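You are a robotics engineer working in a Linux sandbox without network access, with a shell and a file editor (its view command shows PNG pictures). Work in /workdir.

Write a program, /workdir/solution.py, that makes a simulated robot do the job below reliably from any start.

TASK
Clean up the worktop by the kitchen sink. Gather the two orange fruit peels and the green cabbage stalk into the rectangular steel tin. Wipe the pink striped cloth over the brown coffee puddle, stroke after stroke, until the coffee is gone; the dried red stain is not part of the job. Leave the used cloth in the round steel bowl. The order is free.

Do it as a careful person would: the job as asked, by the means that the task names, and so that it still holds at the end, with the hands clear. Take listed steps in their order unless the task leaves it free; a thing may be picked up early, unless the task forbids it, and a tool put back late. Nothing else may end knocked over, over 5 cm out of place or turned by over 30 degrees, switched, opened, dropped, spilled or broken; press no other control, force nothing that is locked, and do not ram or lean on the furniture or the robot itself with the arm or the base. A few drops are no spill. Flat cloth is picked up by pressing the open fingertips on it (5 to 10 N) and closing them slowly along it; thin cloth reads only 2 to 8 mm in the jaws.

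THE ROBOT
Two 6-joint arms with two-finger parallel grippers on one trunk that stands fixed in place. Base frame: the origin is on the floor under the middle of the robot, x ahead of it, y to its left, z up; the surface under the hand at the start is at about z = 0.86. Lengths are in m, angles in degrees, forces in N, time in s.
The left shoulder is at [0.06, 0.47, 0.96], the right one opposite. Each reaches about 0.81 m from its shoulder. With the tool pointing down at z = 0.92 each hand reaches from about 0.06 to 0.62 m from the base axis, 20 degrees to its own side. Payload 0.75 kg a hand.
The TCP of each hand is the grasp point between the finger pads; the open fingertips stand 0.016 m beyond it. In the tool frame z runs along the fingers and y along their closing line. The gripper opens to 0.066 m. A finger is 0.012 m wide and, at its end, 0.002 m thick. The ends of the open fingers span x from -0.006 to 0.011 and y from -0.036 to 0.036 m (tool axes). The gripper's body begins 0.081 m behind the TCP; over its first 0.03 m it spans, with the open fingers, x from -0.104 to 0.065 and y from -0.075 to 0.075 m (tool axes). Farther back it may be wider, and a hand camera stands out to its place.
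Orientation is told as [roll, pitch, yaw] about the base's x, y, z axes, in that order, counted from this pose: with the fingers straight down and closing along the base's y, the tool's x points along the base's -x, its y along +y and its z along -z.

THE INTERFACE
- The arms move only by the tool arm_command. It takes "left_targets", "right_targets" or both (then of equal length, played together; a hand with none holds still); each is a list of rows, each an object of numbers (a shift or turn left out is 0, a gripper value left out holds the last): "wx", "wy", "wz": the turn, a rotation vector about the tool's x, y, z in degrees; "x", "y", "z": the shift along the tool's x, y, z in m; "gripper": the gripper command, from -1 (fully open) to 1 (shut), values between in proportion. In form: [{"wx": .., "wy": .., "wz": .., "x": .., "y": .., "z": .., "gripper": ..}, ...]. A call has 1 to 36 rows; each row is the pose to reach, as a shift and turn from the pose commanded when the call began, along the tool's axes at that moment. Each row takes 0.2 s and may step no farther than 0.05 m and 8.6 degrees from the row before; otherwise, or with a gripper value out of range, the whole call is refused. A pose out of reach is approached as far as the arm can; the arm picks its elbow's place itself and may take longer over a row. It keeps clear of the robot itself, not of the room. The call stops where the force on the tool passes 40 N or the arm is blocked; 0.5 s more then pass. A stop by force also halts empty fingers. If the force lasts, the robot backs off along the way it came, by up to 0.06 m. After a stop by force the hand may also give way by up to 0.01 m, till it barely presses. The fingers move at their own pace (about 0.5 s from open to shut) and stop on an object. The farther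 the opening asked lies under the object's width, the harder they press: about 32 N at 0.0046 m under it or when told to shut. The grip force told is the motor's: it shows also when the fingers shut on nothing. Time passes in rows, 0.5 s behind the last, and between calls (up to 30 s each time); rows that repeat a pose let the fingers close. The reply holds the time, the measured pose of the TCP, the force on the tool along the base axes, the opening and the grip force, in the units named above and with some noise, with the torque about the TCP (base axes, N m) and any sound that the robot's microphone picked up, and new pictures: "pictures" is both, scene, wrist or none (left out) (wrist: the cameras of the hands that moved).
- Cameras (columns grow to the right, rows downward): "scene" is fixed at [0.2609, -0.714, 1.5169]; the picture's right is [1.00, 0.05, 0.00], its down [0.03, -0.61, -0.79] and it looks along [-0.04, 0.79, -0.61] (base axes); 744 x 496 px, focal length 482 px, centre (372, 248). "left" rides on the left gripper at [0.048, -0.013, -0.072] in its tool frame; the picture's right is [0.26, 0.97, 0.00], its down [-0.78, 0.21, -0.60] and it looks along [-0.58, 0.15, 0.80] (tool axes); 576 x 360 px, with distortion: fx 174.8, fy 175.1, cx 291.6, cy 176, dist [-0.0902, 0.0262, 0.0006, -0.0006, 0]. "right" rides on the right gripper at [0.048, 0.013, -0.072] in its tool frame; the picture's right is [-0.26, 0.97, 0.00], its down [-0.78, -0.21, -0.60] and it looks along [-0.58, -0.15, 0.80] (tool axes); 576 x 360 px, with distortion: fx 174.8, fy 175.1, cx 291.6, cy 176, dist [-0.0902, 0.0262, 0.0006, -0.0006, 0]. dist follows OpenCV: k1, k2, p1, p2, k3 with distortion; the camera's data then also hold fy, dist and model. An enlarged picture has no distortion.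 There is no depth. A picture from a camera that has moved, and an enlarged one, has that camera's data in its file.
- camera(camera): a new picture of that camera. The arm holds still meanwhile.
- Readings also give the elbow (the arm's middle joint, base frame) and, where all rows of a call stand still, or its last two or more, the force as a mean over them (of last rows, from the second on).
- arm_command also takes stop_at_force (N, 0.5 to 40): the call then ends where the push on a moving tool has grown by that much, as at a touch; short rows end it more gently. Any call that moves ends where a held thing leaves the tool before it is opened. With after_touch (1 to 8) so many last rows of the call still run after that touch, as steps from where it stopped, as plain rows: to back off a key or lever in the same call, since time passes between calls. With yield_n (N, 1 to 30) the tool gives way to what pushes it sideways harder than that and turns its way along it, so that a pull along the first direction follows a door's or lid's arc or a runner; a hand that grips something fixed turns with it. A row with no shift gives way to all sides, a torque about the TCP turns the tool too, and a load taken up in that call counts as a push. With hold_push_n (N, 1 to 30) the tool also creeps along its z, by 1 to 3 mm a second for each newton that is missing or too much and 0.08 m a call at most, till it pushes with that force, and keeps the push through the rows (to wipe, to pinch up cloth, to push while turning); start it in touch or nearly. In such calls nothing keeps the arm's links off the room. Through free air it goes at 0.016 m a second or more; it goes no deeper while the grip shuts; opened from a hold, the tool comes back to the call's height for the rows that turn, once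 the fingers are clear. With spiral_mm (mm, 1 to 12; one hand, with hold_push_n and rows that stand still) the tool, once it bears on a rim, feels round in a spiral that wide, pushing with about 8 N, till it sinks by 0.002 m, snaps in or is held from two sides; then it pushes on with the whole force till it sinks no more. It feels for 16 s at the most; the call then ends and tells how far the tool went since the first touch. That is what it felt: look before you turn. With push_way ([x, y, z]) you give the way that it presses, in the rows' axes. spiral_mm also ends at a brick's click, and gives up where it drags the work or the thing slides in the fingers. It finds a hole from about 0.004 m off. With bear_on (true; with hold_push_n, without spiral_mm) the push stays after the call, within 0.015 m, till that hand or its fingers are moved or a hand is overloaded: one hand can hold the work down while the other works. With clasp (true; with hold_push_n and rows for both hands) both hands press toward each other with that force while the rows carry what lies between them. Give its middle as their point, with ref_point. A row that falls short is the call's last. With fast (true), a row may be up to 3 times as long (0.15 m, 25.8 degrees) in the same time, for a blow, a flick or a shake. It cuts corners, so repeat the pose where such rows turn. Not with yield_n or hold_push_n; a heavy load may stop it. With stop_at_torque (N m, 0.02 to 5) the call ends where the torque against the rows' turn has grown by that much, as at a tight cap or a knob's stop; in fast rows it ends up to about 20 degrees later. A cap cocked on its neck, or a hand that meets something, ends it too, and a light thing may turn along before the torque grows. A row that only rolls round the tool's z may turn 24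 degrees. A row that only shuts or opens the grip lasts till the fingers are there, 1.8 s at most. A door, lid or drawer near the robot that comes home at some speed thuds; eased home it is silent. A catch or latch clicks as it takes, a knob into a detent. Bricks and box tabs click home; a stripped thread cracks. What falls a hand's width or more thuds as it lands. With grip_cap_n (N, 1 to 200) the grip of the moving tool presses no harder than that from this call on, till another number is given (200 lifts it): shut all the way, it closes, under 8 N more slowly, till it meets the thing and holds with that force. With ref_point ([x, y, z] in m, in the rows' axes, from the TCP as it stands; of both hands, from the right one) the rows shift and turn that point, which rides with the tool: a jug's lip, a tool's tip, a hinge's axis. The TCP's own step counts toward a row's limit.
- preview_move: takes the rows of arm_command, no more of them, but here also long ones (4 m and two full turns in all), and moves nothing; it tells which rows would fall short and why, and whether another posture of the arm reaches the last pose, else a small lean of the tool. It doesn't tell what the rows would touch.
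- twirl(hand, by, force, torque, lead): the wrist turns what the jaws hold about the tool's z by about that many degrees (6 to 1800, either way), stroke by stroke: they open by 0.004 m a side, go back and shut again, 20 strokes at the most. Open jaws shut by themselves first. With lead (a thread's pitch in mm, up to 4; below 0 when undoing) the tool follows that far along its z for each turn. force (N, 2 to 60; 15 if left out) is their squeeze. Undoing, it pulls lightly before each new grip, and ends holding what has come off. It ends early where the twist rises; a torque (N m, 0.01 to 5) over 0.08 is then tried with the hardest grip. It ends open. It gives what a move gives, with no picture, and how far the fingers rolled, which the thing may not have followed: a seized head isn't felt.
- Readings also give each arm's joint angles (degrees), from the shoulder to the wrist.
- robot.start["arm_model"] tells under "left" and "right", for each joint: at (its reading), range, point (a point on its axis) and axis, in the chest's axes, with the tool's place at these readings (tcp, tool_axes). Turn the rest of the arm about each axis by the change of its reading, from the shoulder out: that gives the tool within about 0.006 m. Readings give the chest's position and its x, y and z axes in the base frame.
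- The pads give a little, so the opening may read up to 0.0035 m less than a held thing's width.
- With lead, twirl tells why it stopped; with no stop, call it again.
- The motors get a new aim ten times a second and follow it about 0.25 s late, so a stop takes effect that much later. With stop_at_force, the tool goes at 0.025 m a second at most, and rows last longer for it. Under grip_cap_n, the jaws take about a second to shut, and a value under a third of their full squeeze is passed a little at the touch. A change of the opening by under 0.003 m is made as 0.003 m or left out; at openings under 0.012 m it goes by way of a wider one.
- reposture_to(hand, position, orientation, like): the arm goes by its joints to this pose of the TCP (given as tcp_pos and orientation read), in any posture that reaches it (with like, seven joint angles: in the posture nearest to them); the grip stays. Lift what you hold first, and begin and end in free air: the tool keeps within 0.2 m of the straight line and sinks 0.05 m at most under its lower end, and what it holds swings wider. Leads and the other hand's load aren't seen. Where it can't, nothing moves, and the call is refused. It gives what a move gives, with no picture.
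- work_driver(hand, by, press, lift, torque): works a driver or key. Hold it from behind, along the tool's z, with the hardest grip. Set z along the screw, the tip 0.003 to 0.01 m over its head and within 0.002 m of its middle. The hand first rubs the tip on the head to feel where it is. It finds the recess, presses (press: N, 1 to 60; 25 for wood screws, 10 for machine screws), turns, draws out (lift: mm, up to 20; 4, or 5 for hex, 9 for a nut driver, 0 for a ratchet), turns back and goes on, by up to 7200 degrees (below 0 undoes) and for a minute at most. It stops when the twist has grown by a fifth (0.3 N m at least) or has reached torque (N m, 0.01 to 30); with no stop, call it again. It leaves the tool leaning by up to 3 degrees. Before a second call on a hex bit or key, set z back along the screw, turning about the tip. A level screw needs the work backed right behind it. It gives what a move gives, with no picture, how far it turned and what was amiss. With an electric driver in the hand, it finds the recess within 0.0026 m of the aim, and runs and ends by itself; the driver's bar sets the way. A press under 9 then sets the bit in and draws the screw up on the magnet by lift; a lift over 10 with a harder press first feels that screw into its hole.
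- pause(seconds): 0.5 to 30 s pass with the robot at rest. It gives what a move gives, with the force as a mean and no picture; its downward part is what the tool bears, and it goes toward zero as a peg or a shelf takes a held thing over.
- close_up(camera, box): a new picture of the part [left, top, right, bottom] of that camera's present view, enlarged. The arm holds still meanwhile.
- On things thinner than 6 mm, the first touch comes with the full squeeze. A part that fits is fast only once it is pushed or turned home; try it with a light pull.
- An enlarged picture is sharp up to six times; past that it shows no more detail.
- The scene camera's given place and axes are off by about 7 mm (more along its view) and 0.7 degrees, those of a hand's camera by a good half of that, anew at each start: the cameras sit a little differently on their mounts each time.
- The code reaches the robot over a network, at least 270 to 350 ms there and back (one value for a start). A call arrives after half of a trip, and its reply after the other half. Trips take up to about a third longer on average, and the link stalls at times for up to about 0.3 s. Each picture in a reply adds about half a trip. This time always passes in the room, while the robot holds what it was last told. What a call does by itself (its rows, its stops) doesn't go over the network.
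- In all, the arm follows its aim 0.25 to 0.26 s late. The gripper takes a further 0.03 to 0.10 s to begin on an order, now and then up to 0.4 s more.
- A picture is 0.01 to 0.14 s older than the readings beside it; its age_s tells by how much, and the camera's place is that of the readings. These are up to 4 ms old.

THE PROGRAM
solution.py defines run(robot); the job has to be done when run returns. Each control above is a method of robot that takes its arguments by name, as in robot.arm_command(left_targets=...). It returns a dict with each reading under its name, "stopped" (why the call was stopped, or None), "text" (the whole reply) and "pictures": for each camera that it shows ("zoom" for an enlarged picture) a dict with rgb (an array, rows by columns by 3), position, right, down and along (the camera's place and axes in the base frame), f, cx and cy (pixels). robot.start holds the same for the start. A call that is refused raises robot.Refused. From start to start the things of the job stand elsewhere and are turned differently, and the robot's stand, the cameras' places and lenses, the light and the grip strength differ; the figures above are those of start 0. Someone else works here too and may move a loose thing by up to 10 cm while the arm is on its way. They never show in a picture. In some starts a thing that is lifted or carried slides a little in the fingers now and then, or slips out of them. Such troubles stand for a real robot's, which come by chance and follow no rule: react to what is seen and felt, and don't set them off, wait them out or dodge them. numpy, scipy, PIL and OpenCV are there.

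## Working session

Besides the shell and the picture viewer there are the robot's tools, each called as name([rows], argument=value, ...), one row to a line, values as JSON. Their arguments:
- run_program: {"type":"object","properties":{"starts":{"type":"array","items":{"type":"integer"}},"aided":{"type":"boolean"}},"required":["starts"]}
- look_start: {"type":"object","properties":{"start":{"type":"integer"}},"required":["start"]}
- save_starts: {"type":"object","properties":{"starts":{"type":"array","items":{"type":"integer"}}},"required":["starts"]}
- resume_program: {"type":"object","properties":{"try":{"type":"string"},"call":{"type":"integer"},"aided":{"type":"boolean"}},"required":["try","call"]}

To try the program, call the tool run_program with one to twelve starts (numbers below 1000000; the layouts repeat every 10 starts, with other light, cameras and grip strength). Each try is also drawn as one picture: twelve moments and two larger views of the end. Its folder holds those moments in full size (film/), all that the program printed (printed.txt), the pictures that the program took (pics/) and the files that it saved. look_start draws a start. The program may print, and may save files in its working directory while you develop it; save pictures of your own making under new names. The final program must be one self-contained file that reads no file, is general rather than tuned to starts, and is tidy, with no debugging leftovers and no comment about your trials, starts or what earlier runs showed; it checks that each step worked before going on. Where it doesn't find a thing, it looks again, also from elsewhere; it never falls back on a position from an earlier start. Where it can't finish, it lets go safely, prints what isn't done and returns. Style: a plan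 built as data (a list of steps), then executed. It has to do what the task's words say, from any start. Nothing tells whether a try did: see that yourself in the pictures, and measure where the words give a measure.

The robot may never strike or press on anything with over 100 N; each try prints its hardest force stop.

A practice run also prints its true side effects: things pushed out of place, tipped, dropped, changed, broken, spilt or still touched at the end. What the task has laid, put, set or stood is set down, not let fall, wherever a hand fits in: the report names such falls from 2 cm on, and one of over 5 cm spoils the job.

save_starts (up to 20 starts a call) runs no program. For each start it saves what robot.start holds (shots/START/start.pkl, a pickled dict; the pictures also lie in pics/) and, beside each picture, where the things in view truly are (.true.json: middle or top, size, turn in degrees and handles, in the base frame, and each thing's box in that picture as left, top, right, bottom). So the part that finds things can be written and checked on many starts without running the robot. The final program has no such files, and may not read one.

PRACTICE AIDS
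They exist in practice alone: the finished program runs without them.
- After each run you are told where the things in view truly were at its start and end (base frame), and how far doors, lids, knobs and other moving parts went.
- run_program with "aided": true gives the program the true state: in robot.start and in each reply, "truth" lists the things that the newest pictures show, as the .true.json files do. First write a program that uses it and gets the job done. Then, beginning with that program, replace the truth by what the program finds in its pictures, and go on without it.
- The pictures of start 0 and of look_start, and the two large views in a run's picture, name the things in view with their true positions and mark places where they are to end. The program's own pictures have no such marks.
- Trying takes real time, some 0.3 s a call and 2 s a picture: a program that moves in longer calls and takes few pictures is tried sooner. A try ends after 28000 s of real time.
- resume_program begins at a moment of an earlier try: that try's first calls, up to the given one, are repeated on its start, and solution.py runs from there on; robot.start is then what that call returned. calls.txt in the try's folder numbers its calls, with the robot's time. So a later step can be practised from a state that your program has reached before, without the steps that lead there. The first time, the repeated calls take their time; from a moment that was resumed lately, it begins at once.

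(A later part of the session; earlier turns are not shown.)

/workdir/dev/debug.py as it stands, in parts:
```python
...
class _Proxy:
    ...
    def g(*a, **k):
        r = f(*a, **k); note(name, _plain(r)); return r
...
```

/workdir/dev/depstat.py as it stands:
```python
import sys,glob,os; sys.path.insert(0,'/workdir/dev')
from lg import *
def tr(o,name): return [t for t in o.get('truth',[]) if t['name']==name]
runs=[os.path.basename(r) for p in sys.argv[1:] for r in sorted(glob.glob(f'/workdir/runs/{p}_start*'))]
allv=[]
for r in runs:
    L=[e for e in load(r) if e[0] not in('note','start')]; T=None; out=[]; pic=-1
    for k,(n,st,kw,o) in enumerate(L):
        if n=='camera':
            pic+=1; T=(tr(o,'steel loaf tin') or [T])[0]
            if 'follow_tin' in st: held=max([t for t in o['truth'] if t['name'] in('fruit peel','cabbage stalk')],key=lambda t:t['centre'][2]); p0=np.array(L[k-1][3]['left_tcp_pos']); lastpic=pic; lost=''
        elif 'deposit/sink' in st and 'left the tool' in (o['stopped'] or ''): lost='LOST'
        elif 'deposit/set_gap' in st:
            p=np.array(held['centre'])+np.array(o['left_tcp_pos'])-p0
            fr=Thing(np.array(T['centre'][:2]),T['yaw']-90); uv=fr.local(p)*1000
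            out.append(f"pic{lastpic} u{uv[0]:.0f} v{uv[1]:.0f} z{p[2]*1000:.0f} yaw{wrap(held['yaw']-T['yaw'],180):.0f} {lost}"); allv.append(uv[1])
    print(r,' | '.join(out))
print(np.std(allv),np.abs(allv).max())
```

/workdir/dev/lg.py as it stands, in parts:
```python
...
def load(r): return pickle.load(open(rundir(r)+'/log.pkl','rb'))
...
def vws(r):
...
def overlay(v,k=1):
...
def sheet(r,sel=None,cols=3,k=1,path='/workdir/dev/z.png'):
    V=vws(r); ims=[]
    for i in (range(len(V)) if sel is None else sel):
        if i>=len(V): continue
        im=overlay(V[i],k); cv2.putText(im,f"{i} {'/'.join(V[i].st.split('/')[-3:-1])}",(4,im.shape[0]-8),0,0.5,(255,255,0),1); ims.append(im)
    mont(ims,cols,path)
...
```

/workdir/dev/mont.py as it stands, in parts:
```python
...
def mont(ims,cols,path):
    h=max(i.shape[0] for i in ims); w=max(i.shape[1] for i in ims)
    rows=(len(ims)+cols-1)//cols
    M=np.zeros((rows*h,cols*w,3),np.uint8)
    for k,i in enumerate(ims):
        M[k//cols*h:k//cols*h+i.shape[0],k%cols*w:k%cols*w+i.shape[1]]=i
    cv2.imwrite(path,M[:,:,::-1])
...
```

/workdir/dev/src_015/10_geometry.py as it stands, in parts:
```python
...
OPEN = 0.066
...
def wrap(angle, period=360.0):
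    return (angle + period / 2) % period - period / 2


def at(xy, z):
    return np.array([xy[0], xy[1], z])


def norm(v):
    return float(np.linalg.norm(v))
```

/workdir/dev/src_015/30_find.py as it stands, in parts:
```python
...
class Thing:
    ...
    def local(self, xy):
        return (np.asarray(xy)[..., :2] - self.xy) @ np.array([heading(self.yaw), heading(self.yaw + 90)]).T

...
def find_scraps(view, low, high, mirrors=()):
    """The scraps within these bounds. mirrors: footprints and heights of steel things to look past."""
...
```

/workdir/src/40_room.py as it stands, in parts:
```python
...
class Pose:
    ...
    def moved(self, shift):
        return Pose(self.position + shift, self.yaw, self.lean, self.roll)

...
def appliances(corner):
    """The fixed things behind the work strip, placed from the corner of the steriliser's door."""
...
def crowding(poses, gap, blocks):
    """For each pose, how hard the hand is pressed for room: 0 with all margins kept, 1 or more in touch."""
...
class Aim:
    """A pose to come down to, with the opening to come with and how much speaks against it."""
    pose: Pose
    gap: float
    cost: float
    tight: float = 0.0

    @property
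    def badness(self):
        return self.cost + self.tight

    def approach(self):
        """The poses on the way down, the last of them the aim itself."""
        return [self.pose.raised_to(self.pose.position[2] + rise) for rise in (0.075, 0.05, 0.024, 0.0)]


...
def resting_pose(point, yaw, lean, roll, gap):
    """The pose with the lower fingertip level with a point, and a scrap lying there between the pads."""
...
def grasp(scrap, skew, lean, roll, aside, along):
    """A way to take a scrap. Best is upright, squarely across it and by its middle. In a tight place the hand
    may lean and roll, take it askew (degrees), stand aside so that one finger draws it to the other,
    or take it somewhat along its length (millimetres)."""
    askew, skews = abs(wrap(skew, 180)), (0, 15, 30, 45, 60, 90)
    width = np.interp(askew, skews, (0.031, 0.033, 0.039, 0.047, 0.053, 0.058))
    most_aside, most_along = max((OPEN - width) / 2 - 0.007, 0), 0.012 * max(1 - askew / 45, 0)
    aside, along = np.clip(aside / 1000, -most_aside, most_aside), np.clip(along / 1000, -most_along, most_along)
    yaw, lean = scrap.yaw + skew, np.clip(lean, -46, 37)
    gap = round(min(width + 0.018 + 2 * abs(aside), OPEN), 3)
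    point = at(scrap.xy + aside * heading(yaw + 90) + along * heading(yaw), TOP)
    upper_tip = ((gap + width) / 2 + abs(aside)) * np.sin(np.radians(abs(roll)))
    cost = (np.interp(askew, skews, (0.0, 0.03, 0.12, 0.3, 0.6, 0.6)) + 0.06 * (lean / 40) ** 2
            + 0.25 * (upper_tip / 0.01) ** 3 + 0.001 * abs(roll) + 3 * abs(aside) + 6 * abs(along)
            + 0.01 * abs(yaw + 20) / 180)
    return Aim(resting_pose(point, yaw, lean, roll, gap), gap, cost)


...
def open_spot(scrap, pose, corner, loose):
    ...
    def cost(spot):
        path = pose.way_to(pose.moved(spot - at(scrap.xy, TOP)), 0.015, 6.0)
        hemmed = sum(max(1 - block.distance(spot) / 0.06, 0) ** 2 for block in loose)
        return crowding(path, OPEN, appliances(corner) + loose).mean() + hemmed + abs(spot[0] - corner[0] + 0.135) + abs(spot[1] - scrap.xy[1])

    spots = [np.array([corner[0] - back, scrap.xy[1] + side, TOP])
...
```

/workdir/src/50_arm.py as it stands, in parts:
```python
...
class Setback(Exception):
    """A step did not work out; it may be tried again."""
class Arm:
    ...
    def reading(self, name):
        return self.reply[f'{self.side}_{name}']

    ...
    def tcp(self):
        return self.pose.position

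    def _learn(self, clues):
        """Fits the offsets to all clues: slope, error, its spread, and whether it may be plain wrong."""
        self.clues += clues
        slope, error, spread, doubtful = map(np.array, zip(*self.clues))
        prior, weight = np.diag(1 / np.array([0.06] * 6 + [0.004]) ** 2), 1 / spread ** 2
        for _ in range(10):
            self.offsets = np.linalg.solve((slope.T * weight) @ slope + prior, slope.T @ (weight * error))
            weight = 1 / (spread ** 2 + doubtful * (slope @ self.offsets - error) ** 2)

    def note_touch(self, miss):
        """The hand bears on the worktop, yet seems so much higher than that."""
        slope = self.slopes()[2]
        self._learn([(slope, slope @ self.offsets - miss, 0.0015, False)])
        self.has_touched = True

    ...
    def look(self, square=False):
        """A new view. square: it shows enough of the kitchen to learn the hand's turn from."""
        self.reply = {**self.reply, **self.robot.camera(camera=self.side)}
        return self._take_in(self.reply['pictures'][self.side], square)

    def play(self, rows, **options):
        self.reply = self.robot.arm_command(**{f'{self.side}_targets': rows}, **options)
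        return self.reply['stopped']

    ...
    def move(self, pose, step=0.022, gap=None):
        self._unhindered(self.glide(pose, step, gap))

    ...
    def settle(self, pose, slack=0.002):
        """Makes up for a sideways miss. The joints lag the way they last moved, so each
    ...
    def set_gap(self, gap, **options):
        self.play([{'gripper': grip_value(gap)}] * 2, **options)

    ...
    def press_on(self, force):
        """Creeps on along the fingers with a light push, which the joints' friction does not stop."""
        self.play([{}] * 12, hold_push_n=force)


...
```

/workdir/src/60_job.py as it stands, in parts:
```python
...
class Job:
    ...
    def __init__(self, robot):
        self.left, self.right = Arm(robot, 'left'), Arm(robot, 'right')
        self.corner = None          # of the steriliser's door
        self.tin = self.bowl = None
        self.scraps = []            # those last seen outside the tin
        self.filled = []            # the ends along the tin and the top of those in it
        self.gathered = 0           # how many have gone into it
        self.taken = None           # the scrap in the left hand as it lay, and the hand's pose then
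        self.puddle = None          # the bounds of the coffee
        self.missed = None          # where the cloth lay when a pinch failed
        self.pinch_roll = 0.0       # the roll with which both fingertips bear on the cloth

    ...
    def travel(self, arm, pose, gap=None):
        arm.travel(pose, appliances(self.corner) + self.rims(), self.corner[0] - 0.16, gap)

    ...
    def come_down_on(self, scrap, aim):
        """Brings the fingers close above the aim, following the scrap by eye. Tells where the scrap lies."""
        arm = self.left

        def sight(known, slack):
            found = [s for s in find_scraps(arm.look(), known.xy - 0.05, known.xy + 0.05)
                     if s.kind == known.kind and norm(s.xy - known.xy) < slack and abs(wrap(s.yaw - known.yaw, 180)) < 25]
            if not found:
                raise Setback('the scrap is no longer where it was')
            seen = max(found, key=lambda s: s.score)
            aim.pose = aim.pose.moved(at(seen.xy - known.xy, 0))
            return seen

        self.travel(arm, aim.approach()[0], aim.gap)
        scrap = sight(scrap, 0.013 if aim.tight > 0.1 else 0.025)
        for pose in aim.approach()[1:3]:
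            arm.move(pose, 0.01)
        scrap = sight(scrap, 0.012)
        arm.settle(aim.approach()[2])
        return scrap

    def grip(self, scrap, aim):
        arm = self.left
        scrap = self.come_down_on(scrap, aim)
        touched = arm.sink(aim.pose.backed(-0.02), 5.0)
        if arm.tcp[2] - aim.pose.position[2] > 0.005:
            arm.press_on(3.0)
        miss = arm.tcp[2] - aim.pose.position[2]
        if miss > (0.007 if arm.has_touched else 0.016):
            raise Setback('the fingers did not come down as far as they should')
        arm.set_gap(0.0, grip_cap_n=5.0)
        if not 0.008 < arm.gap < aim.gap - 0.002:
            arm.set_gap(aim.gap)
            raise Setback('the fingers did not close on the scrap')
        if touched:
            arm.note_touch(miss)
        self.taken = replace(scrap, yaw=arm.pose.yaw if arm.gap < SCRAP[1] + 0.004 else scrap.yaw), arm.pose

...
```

```bash
cd /workdir; cp solution.py dev/sol_016.py; python dev/lg.py 016_start63 52 118; python dev/depstat.py 016
```

```text
52 l grip/come_down_on (380,46,927) (4,1,-98) F (2,-2,5) g48.1/0 
53 l grip/come_down_on (379,46,900) (3,1,-98) F (2,-1,6) g48.1/0 
54 PIC14 come_down_on/sight TRUE p(376,187,871)142.0 T(398,211,890)-34.0 s(380,55,867)-94.0 p(458,62,867)-85.0 C(403,-253,861) B(421,-86,880)1.0
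       find_scraps s(377,53)85° s0.80
55 l grip/sink (377,47,877) (3,1,-98) F (-6,8,-2) g48.1/0 row 8 (left hand): force
56 l grip/sink (376,47,876) (3,2,-98) F (-7,10,-2) g48.1/0 row 4 (left hand): force
57 l grip/set_gap (376,47,876) (3,2,-98) F (4,-7,2) g29.8/4 
       touch miss -0.3 offsets [-1.3  0.4 -0.5  3.2  1.7  1.5] 1.2
58 l gather_scrap/pick (375,50,886) (2,3,-98) F (0,1,-7) g29.8/4 
59 l gather_scrap/pick (377,47,992) (2,2,-98) F (-4,7,-7) g29.8/4 
60 PIC15 gather_scrap/deposit TRUE p(376,187,871)142.0 T(398,211,890)-34.0 s(378,55,983)-97.0^1 p(458,62,867)-85.0 C(403,-253,861) B(421,-86,880)1.0
       best_aim (404,218,885) -34,0,10 c224.8 t79.3
64 PIC16 deposit/follow_tin TRUE p(376,187,871)142.0 T(398,211,890)-34.0 s(404,226,1025)-34.0^10 p(458,62,867)-85.0 C(403,-253,861) B(421,-86,880)1.0
       find_tin (394,207)56° s0.46
65 l gather_scrap/deposit (406,211,973) (13,-3,-37) F (1,0,5) g29.8/4 
66 PIC17 deposit/follow_tin TRUE p(376,187,871)142.0 T(398,211,890)-34.0 s(405,219,962)-34.0^11 p(458,62,867)-85.0 C(403,-253,861) B(421,-86,880)1.0
       find_tin (395,208)56° s0.45
67 l settle/follow (402,209,963) (13,-2,-38) F (0,-1,5) g29.8/4 
68 l deposit/sink (403,210,887) (13,-2,-38) F (1,-1,7) g29.8/4 
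69 l deposit/set_gap (404,211,886) (13,-2,-38) F (4,-4,7) g38.3/0 
70 l gather_scrap/deposit (404,212,976) (13,1,-38) F (2,-1,-8) g38.8/0 
72 PIC18 scraps_in_sight/look_from TRUE p(376,186,871)142.0 T(398,211,890)-34.0 s(402,219,871)-35.0 p(458,62,867)-85.0 C(403,-253,861) B(421,-86,880)1.0
       find_door [0.51  0.062]
       find_tin (399,211)56° s0.58
       find_bowl (418,-91)-5° s0.25
       find_scraps p(457,60)-86° s0.88
       best_grasp (453,60,882) -16,-37,6 c736.6 t52.2
75 PIC19 come_down_on/sight 
       find_scraps p(459,61)-85° s0.85
76 l grip/come_down_on (414,55,935) (10,-39,-23) F (-8,14,0) g65.8/0 
77 l grip/come_down_on (431,50,911) (10,-39,-23) F (-7,11,2) g65.8/0 
78 PIC20 come_down_on/sight 
       find_scraps p(458,61)-84° s0.87
79 l grip/sink (434,50,905) (10,-39,-23) F (4,-4,-2) g65.8/0 row 3 (left hand): force
80 l grip/sink (434,49,906) (9,-39,-23) F (0,1,0) g65.8/0 row 4 (left hand): force
81 l grip/press_on (446,47,893) (9,-39,-22) F (-7,11,3) g65.8/0 
82 l grip/set_gap (448,46,894) (9,-40,-23) F (-6,10,2) g26.9/0 
       touch miss 6.1 offsets [-1.5 -1.   2.6  3.4  0.1  1.7] 2.8
83 l pick/draw_out (342,3,883) (11,-38,-24) F (3,-4,-7) g0.0/17 
84 l draw_out/set_gap (343,4,888) (11,-38,-23) F (1,0,-4) g66.0/0 
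88 PIC21 scraps_in_sight/look_from TRUE p(376,186,871)142.0 T(398,211,890)-34.0 s(402,219,871)-35.0 p(479,41,867)-44.0 C(403,-253,861) B(421,-86,880)1.0
       find_door [0.506 0.066]
       find_tin (398,215)58° s0.54
       find_bowl (416,-86)-3° s0.25
       find_scraps p(474,43)-53° s0.90
       best_grasp (471,47,880) -8,-46,-5 c410.5 t495.0
91 PIC22 come_down_on/sight 
       find_scraps p(460,50)-46° s0.67
92 l attempt/withdraw (362,53,982) (1,-49,-16) F (7,-15,-3) g66.0/0 
94 PIC23 scraps_in_sight/look_from 
       find_door [0.506 0.066]
       find_tin (399,215)57° s0.59
       find_bowl (416,-85)-4° s0.25
       find_scraps p(474,43)-51° s0.89
       best_grasp (471,47,880) -8,-46,-5 c399.3 t505.0
97 PIC24 come_down_on/sight 
       find_scraps p(461,50)-45° s0.68
98 l attempt/withdraw (360,55,981) (0,-49,-16) F (7,-15,-4) g66.0/0 
100 PIC25 scraps_in_sight/look_from 
       find_door [0.506 0.066]
       find_tin (398,215)56° s0.59
       find_bowl (416,-86)-2° s0.26
       find_scraps p(474,43)-53° s0.89
       best_grasp (472,47,880) -7,-46,-5 c437.5 t540.1
103 PIC26 come_down_on/sight 
       find_scraps p(461,49)-46° s0.68
104 l attempt/withdraw (361,52,982) (0,-49,-15) F (8,-16,-3) g66.0/0 
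106 PIC27 scraps_in_sight/look_from 
       find_door [0.506 0.066]
       find_tin (398,215)58° s0.56
       find_bowl (416,-85)0° s0.25
       find_scraps p(474,43)-51° s0.89
       best_grasp (471,47,880) -8,-46,-4 c391.5 t516.0
109 PIC28 come_down_on/sight 
       find_scraps p(462,50)-46° s0.68
110 l attempt/withdraw (362,53,981) (1,-49,-16) F (7,-16,-3) g66.0/0 
112 PIC29 scraps_in_sight/look_from 
       find_door [0.504 0.066]
       find_tin (398,215)57° s0.56
       find_bowl (417,-87)1° s0.27
       find_scraps p(474,43)-52° s0.89
       best_grasp (471,47,881) -7,-46,-6 c453.1 t669.7
115 PIC30 come_down_on/sight 
       find_scraps p(461,50)-46° s0.68
116 l attempt/withdraw (361,53,981) (-1,-49,-14) F (8,-15,-4) g66.0/0 
016_start60 pic8 u-30 v3 z875 yaw-2  | pic14 u6 v2 z875 yaw-1  | pic23 u1 v-1 z892 yaw1 
016_start61 pic8 u26 v-1 z871 yaw-2  | pic14 u-14 v2 z874 yaw-2  | pic23 u12 v1 z885 yaw0 
016_start62 pic11 u44 v3 z873 yaw0  | pic17 u-28 v10 z881 yaw-2  | pic26 u9 v5 z876 yaw-6 
016_start63 pic8 u32 v-2 z872 yaw-3  | pic17 u-9 v0 z875 yaw0 
016_start64 pic8 u-33 v1 z874 yaw-5  | pic14 u30 v-0 z876 yaw-4  | pic23 u-2 v3 z887 yaw-5 
016_start65 pic8 u39 v3 z874 yaw2  | pic14 u-22 v2 z872 yaw-1  | pic23 u-0 v4 z884 yaw-1 
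016_start66 pic8 u-42 v2 z873 yaw1  | pic14 u29 v0 z873 yaw-3  | pic23 u-4 v2 z884 yaw-1 
016_start67 pic8 u-38 v2 z875 yaw-6  | pic14 u32 v-2 z873 yaw0  | pic23 u2 v-8 z882 yaw-2 
016_start68 pic8 u-28 v-2 z874 yaw-13  | pic14 u11 v3 z872 yaw-5  | pic23 u-3 v1 z885 yaw-3 
016_start69 pic8 u-26 v-2 z885 yaw3  | pic14 u-31 v-1 z902 yaw-1  | pic23 u9 v-5 z905 yaw-2 
3.300545448047314 9.958991415840611
```

```bash
cd /workdir && python - <<'E'
import sys; sys.path.insert(0,'/workdir/dev')
import lg
lg.sheet('016_start63',[19,20,21,22],2,1)
E
python dev/lg.py 014_start43 56 80 | grep -v "find_door\|find_bowl\|find_tin"; ls runs/016_start63/film
```

```text
56 l gather_scrap/deposit (388,188,975) (3,1,-36) F (2,0,-8) g38.4/0 
58 PIC15 scraps_in_sight/look_from TRUE p(379,185,871)147.0 T(398,211,890)-34.0 s(385,190,885)-34.0 p(458,62,867)-85.0 C(403,-253,861) B(421,-86,880)2.0
       find_scraps p(458,60)-85° s0.85
       best_grasp (450,62,880) -211,36,-8 c692.7 t131.5
62 PIC16 come_down_on/sight 
       find_scraps p(454,63)-87° s0.80
63 l come_down_on/follow (425,61,910) (-11,38,144) F (-10,10,3) g66.0/0 
64 PIC17 come_down_on/sight 
       find_scraps p(453,63)-86° s0.84
65 l settle/follow (423,62,906) (-11,38,143) F (-9,12,3) g66.0/0 
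66 l grip/sink (443,51,883) (-10,38,143) F (10,-16,2) g66.0/0 row 11 (left hand): force
67 l grip/sink (444,51,883) (-10,38,143) F (-1,3,1) g65.8/0 row 4 (left hand): force
68 l grip/set_gap (445,50,884) (-10,38,144) F (5,-6,1) g38.4/6 
       touch miss -1.5 offsets [-1.   0.6 -1.   2.5  1.8  1.3] 0.5
69 l pick/draw_out (338,8,882) (-11,37,143) F (6,-10,-4) g36.5/3 
70 l draw_out/set_gap (336,8,883) (-11,37,143) F (4,-8,-4) g56.6/0 
74 PIC18 scraps_in_sight/look_from TRUE p(379,185,871)147.0 T(398,211,890)-34.0 s(385,190,885)-34.0 p(358,13,867)-64.0 C(403,-253,861) B(421,-86,880)2.0
       find_scraps p(358,9)-66° s0.88
       best_grasp (359,7,876) -66,0,0 c2.6 t2.6
77 PIC19 come_down_on/sight 
       find_scraps p(355,9)-64° s0.86
78 l come_down_on/follow (356,2,900) (3,-1,-68) F (1,-2,6) g49.7/0 
79 PIC20 come_down_on/sight 
       find_scraps p(354,8)-65° s0.78
80 l grip/sink (355,3,876) (3,0,-68) F (-7,13,-3) g49.7/0 row 8 (left hand): force
00_0s.png
01_19s.png
02_37s.png
03_57s.png
04_81s.png
05_101s.png
06_128s.png
07_151s.png
08_189s.png
09_231s.png
10_283s.png
11_333s.png
```

View /workdir/dev/z.png

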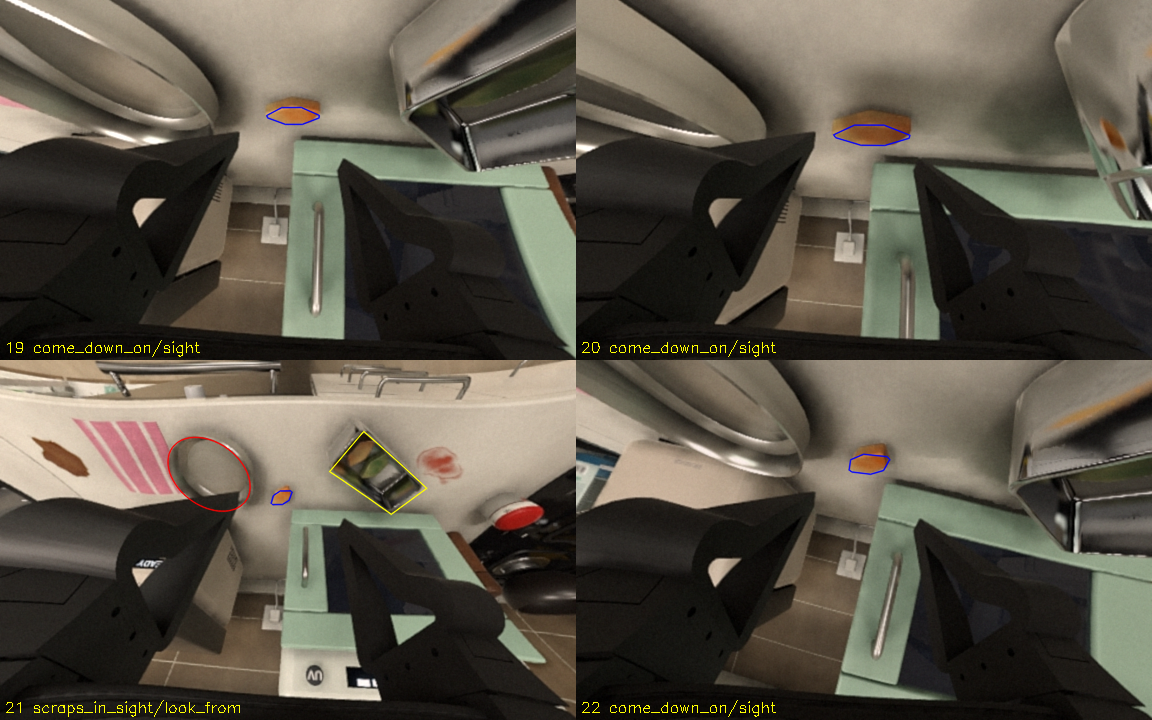

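```bash
cd /workdir && cat > dev/gripstat.py <<'E'
import sys,glob,os; sys.path.insert(0,'/workdir/dev')
from lg import *
runs=[os.path.basename(r) for p in sys.argv[1:] for r in sorted(glob.glob(f'/workdir/runs/{p}_start*'))]
for r in runs:
    L=load(r); out=[]; G=[]; S=[]
    for e in L:
        if e[0]=='note':
            n,x=e[1]
            if n=='view': d=x; 
            elif n=='find_scraps':
                if 'sight' in st.split('/')[-3]: seen=x
                else: S=x; G=[]
            elif n=='best_grasp': G.append(x)
            continue
        if e[0]=='start': continue
        n,st,kw,o=e
        if n=='camera' and st.split('/')[-2]=='sight': st+='/x'
        if 'grip/set_gap' in st and kw.get('grip_cap_n'):
            S2=sorted(S,key=lambda s:s['xy'][0]); k=min(range(len(G)),key=lambda k:G[k]['cost']+G[k]['tight']); g=G[k]; s=S2[k]
            z=min(seen,key=lambda t:norm(t['xy']-s['xy']))
            aim=g['pose']['position']+at(z['xy']-s['xy'],0); tcp=np.array(prev['left_tcp_pos'])+d['true'][0]-d['tcp']
            m=(tcp-aim)*1000; P=g['pose']; fr=Thing(np.zeros(2),P['yaw']).local(m)
            out.append(f"sk{wrap(P['yaw']-s['yaw'],180):.0f},{P['lean']:.0f},{P['roll']:.0f} el{prev['left_joint angles'][3]:.0f} m({fr[0]:.0f},{fr[1]:.0f},{m[2]:.0f}) g{o['left_finger_gap']*1000:.0f}/{o['left_grasp_force']:.0f}")
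        if n!='camera': prev=o
    print(r[-2:],' | '.join(out))
E
python dev/gripstat.py 016 014
```

```text
Traceback (most recent call last):
  File "/workdir/dev/gripstat.py", line 19, in <module>
    S2=sorted(S,key=lambda s:s['xy'][0]); k=min(range(len(G)),key=lambda k:G[k]['cost']+G[k]['tight']); g=G[k]; s=S2[k]
                                                                                                                  ~~^^^
IndexError: list index out of range
```

```bash
cd /workdir && sed -i "s/if 'sight' in st.split('\/')\[-3\]: seen=x/if 'come_down_on' in st: seen=x/" dev/gripstat.py && python dev/gripstat.py 016 014
```

```text
60 sk0,0,0 el97 m(1,-0,3) g30/4 | sk0,0,0 el88 m(0,-0,-0) g29/5 | sk38,-40,6 el110 m(4,-1,0) g29/5 | sk0,0,0 el93 m(-1,1,0) g30/5
61 sk0,0,0 el76 m(-1,-3,1) g30/5 | sk0,1,2 el68 m(-1,1,-1) g30/5 | sk-8,-7,-7 el55 m(-0,-6,0) g33/3 | sk-0,4,-0 el62 m(-1,-1,1) g29/6
62 sk0,0,0 el98 m(3,1,-5) g41/6 | sk0,0,0 el97 m(-0,-1,-0) g29/6 | sk0,0,0 el90 m(-1,-2,-0) g29/5 | sk16,21,2 el71 m(-5,0,3) g30/5 | sk0,-15,0 el94 m(1,-0,-0) g29/4
63 sk0,0,0 el76 m(-1,-1,-2) g30/4 | sk0,0,0 el65 m(2,1,-1) g35/4 | sk0,0,0 el66 m(-1,-3,-0) g30/4 | sk70,-37,6 el84 m(-2,-2,6) g27/0
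64 sk0,0,0 el102 m(-1,-1,3) g29/4 | sk0,15,0 el78 m(-1,1,-0) g29/6 | sk-40,37,5 el92 m(-2,2,-0) g35/5 | sk0,-15,0 el98 m(1,1,1) g29/6
65 sk0,0,0 el102 m(0,-0,-1) g29/6 | sk0,0,0 el98 m(-0,-1,-0) g29/6 | sk-14,22,3 el73 m(-4,2,-1) g32/3 | sk0,0,0 el95 m(-2,-0,0) g29/7
66 sk0,0,0 el85 m(-2,-2,-1) g29/5 | sk0,0,0 el77 m(-0,1,-1) g29/6 | sk15,34,0 el92 m(-3,2,-2) g29/5 | sk0,0,0 el83 m(-0,0,1) g30/4
67 sk0,0,0 el107 m(-1,0,0) g29/5 | sk0,0,0 el83 m(-1,1,0) g29/6 | sk-1,-34,5 el103 m(-4,0,5) g29/5 | sk0,-15,0 el100 m(0,0,-2) g29/5
68 sk15,-7,2 el98 m(0,1,1) g31/4 | sk0,15,0 el90 m(1,1,-0) g30/4 | sk34,22,-2 el59 m(-4,-2,1) g36/4 | sk0,14,-2 el98 m(-0,-1,-0) g30/4
69 sk0,0,0 el106 m(-0,-1,-0) g30/6 | sk0,0,0 el119 m(-0,1,0) g30/4 | sk-28,-46,-1 el117 m(2,-0,-2) g33/4 | sk0,0,0 el114 m(0,2,0) g29/4
42 sk0,0,0 el97 m(0,0,-4) g29/4 | sk0,0,0 el90 m(-0,1,-0) g29/6 | sk17,22,3 el71 m(-5,3,-1) g29/6 | sk0,-15,0 el93 m(1,-0,0) g29/6
43 sk0,0,0 el77 m(-2,-1,-1) g30/5 | sk0,3,-0 el63 m(1,1,-2) g30/5 | sk54,36,-8 el91 m(-5,2,-2) g38/6 | sk0,0,0 el55 m(-0,-1,1) g30/3
44 sk0,0,0 el103 m(-1,-1,2) g33/5 | sk0,0,0 el90 m(-2,-1,-0) g29/5 | sk-41,37,4 el92 m(-3,0,-1) g35/5 | sk0,-15,0 el99 m(1,2,1) g29/7
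48 sk0,18,6 el75 m(-1,0,2) g31/6 | sk0,0,0 el87 m(1,-0,0) g29/6 | sk34,22,-3 el53 m(2,1,1) g29/6 | sk-0,19,-0 el94 m(-2,-1,-0) g29/5
```

```bash
cd /workdir && python dev/lg.py 016_start62 6 30 | grep -v "find_door\|find_bowl\|find_tin"; python dev/lg.py 016_start63 34 50 | grep -v "find_door\|find_bowl\|find_tin"; python - <<'E'
import sys; sys.path.insert(0,'/workdir/dev')
import lg
ims=[lg.overlay(lg.vws(r)[i]) for r,sel in (('016_start62',(4,5,6)),('016_start63',(10,11,12))) for i in sel]
lg.mont(ims,3,'dev/z.png')
E
```

```text
7 PIC2 find_vessels/look_from TRUE p(279,99,867)-90.0 T(341,222,890)-86.0 s(334,104,867)-90.0 p(402,91,867)30.0 C(353,-203,861) B(340,-30,880)-90.0
       find_scraps p(395,82)35° s0.79 p(275,94)87° s0.85 s(329,98)89° s0.76
9 PIC3 scraps_in_sight/look_from 
       find_scraps p(394,82)37° s0.85 p(275,93)88° s0.86 s(329,98)90° s0.78
       best_grasp (275,91,876) -92,0,0 c4.0 t0.0
12 PIC4 come_down_on/sight 
       find_scraps p(272,95)88° s0.80 s(324,99)89° s0.70
13 l grip/come_down_on (274,89,930) (4,-1,-94) F (1,-1,5) g49.0/0 
14 l grip/come_down_on (274,89,904) (4,-1,-94) F (2,-4,7) g49.0/0 
15 PIC5 come_down_on/sight 
       find_scraps p(272,96)90° s0.69 s(323,97)88° s0.50
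16 l grip/sink (274,89,876) (4,-1,-94) F (-4,6,-1) g49.1/0 row 10 (left hand): force
17 l grip/sink (274,88,875) (4,-1,-94) F (0,-2,0) g49.0/0 row 3 (left hand): force
18 l grip/set_gap (271,89,875) (4,-1,-94) F (-4,4,0) g41.2/6 
       touch miss -4.9 offsets [-1.2  1.  -1.5  3.   3.  -0. ] 2.3
19 l pick/draw_out (291,147,877) (3,0,-95) F (10,-15,-2) g19.9/0 
20 l draw_out/set_gap (292,148,877) (3,0,-95) F (6,-11,-3) g39.8/0 
24 PIC6 scraps_in_sight/look_from TRUE p(278,100,867)-90.0 T(342,223,890)-87.0 s(334,104,867)-90.0 p(402,91,867)30.0 C(353,-203,861) B(340,-30,880)-90.0
       find_scraps p(396,83)37° s0.86 p(274,95)89° s0.89 s(330,99)90° s0.81
       best_grasp (274,93,876) -91,0,0 c4.0 t0.0
27 PIC7 come_down_on/sight 
       find_scraps p(272,94)89° s0.86 s(326,98)89° s0.76
28 l grip/come_down_on (274,89,926) (4,-1,-94) F (2,-3,7) g49.8/0 
29 l grip/come_down_on (273,88,899) (4,-1,-94) F (2,-4,7) g49.8/0 
30 PIC8 come_down_on/sight 
       find_scraps p(272,95)90° s0.79 s(327,96)90° s0.46
36 PIC10 come_down_on/sight TRUE p(376,187,871)142.0 T(398,211,890)-34.0 s(384,54,867)-90.0 p(458,62,867)-85.0 C(403,-253,861) B(421,-86,880)1.0
       find_scraps s(382,51)88° s0.84
37 l grip/come_down_on (384,44,926) (4,1,-94) F (4,-5,5) g48.5/0 
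38 l grip/come_down_on (383,44,906) (4,0,-94) F (2,-2,6) g48.5/0 
39 PIC11 come_down_on/sight 
       find_scraps s(382,51)89° s0.80
40 l grip/sink (382,47,885) (3,1,-94) F (-3,3,-2) g48.5/0 row 7 (left hand): force
41 l grip/sink (382,46,885) (3,1,-94) F (3,-4,2) g48.5/0 row 2 (left hand): force
42 l grip/press_on (384,44,876) (4,0,-94) F (3,-5,9) g48.8/1 
43 l grip/set_gap (380,44,876) (3,0,-95) F (2,-6,11) g34.7/4 
       touch miss -1.3 offsets [-1.3  0.4 -0.5  3.2  1.7  1.5] 1.2
44 l pick/draw_out (378,44,876) (3,1,-94) F (11,-16,5) g29.6/4 
45 l draw_out/set_gap (375,44,876) (3,1,-94) F (7,-11,6) g48.8/0 
48 PIC12 scraps_in_sight/look_from TRUE p(376,187,871)142.0 T(398,211,890)-34.0 s(380,55,867)-94.0 p(458,62,867)-85.0 C(403,-253,861) B(421,-86,880)1.0
       find_scraps p(458,59)-86° s0.90 s(379,53)85° s0.82
       best_grasp (379,51,876) -95,0,0 c4.2 t0.0
```

View /workdir/dev/z.png

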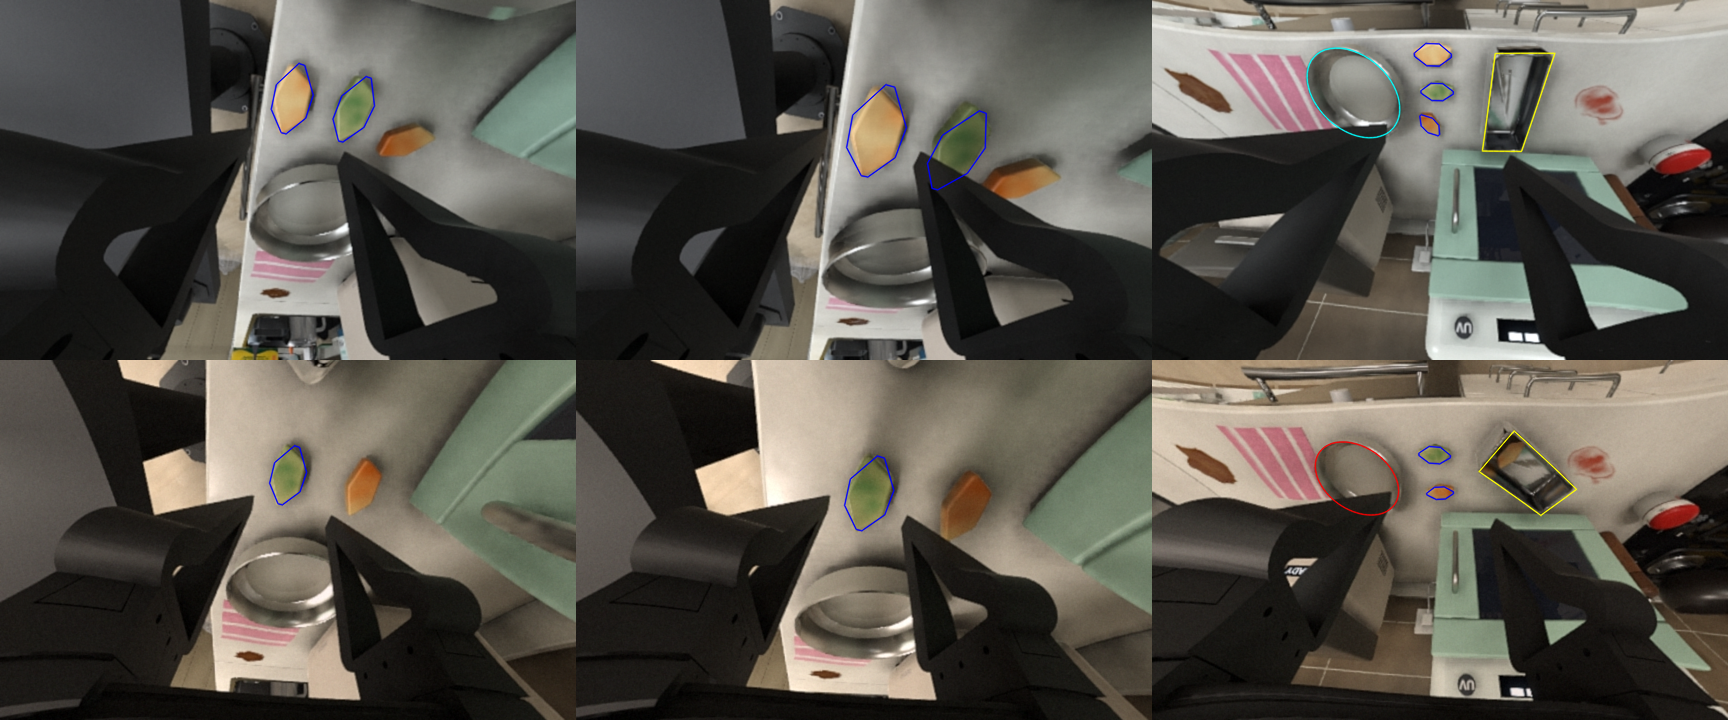

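```bash
cd /workdir && python - <<'E'
def sub(f,a,b):
    s=open(f).read(); assert s.count(a)==1,(f,a,s.count(a)); open(f,'w').write(s.replace(a,b))
A='src/50_arm.py'; J='src/60_job.py'; R='src/40_room.py'
sub(A,"prior, weight = np.diag(1 / np.array([0.06] * 6 + [0.004]) ** 2), 1 / spread ** 2",
      "prior, weight = np.diag(1 / np.array([0.06, 0.025, 0.025, 0.06, 0.06, 0.06, 0.004]) ** 2), 1 / spread ** 2")
sub(A,"self._learn([(slope, slope @ self.offsets - miss, 0.0015, False)])","self._learn([(slope, slope @ self.offsets - miss, 0.002, self.has_touched)])")
sub(A,'''        """Creeps on along the fingers with a light push, which the joints' friction does not stop."""
        self.play([{}] * 12, hold_push_n=force)
''','''        """Creeps on along the fingers until they bear on something. The joints' friction does not stop this."""
        for _ in range(5):
            level = self.tcp[2]
            self.play([{}] * 12, hold_push_n=force)
            if level - self.tcp[2] < 0.0015:
                return

    def close_on(self, width):
        """Shuts the jaws gently on a thing that lies on the worktop; tells whether they hold something.
        Fingertips that bear on the worktop would stick, so the hand first takes its push back."""
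        push = self.reading('contact_force')[2]
        for ease in (np.clip((push + 4) / 1300, 0.002, 0.012), 0.003, 0.003):
            self.play([{'z': -float(ease)}, {'z': -float(ease), 'gripper': 1.0}, {'z': -float(ease)}], grip_cap_n=5.0)
            if self.gap < width and self.reading('grasp_force') > 2:
                break
        return self.gap > 0.008
''')
sub(R,'''    tight: float = 0.0
''','''    tight: float = 0.0
    width: float = 0.0      # of what is to be gripped there
''')
sub(R,"(0.0, 0.03, 0.12, 0.3, 0.6, 0.6)","(0.0, 0.03, 0.12, 0.3, 0.65, 0.9)")
sub(R,"return Aim(resting_pose(point, yaw, lean, roll, gap), gap, cost)","return Aim(resting_pose(point, yaw, lean, roll, gap), gap, cost, width=width)")
sub(R,'''        return crowding(path, OPEN, appliances(corner) + loose).mean() + hemmed + abs(spot[0] - corner[0] + 0.135) + abs(spot[1] - scrap.xy[1])
''','''        tight = crowding(path, OPEN, appliances(corner) + loose)
        return tight.mean() + 3 * tight[-1] + hemmed + abs(spot[0] - corner[0] + 0.135) + abs(spot[1] - scrap.xy[1])
''')
sub(J,'''        self.taken = None           # the scrap in the left hand as it lay, and the hand's pose then
''','''        self.taken = None           # the scrap in the left hand as it lay, and the hand's pose then
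        self.doubted = None         # where a scrap was seen from afar but not from close by
''')
sub(J,'''        arm = self.left

        def sight(known, slack):
            found = [s for s in find_scraps(arm.look(), known.xy - 0.05, known.xy + 0.05)
                     if s.kind == known.kind and norm(s.xy - known.xy) < slack and abs(wrap(s.yaw - known.yaw, 180)) < 25]
            if not found:
                raise Setback('the scrap is no longer where it was')
            seen = max(found, key=lambda s: s.score)
            aim.pose = aim.pose.moved(at(seen.xy - known.xy, 0))
            return seen

        self.travel(arm, aim.approach()[0], aim.gap)
        scrap = sight(scrap, 0.013 if aim.tight > 0.1 else 0.025)
        for pose in aim.approach()[1:3]:
            arm.move(pose, 0.01)
        scrap = sight(scrap, 0.012)
        arm.settle(aim.approach()[2])
        return scrap
''','''        arm = self.left
        confirmed = self.doubted is not None and norm(scrap.xy - self.doubted) < 0.008

        def sight(known, slack):
            found = [seen for seen in find_scraps(arm.look(), known.xy - 0.05, known.xy + 0.05)
                     if seen.kind == known.kind and norm(seen.xy - known.xy) < (0.025 if confirmed else slack)
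                     and abs(wrap(seen.yaw - known.yaw, 180)) < 25]
            if not found and not confirmed:
                self.doubted = scrap.xy
                raise Setback('the scrap is no longer where it was')
            seen = max(found, key=lambda seen: seen.score, default=known)
            aim.pose = aim.pose.moved(at(seen.xy - known.xy, 0))
            return seen

        self.travel(arm, aim.approach()[0], aim.gap)
        nearer = sight(scrap, 0.013 if aim.tight > 0.1 else 0.025)
        for pose in aim.approach()[1:3]:
            arm.move(pose, 0.01)
        nearest = sight(nearer, 0.012)
        arm.settle(aim.approach()[2])
        return nearest
''')
sub(J,'''        if arm.tcp[2] - aim.pose.position[2] > 0.005:
''','''        if arm.tcp[2] - aim.pose.position[2] > 0.003:
''')
sub(J,'''        arm.set_gap(0.0, grip_cap_n=5.0)
        if not 0.008 < arm.gap < aim.gap - 0.002:
''','''        if not arm.close_on(aim.width + 0.002) or arm.gap > aim.gap - 0.002:
''')
sub('dev/gripstat.py',"if 'grip/set_gap' in st and kw.get('grip_cap_n'):","if kw.get('grip_cap_n') and 'grip_cap_n' not in pkw:")
sub('dev/gripstat.py',"if n!='camera': prev=o","pkw=kw\n        if n!='camera': prev=o")
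E
dev/build.sh dev/only_scraps.py; cat dev/only_scraps.py
```

```text
PLAN = PLAN[:5]
```

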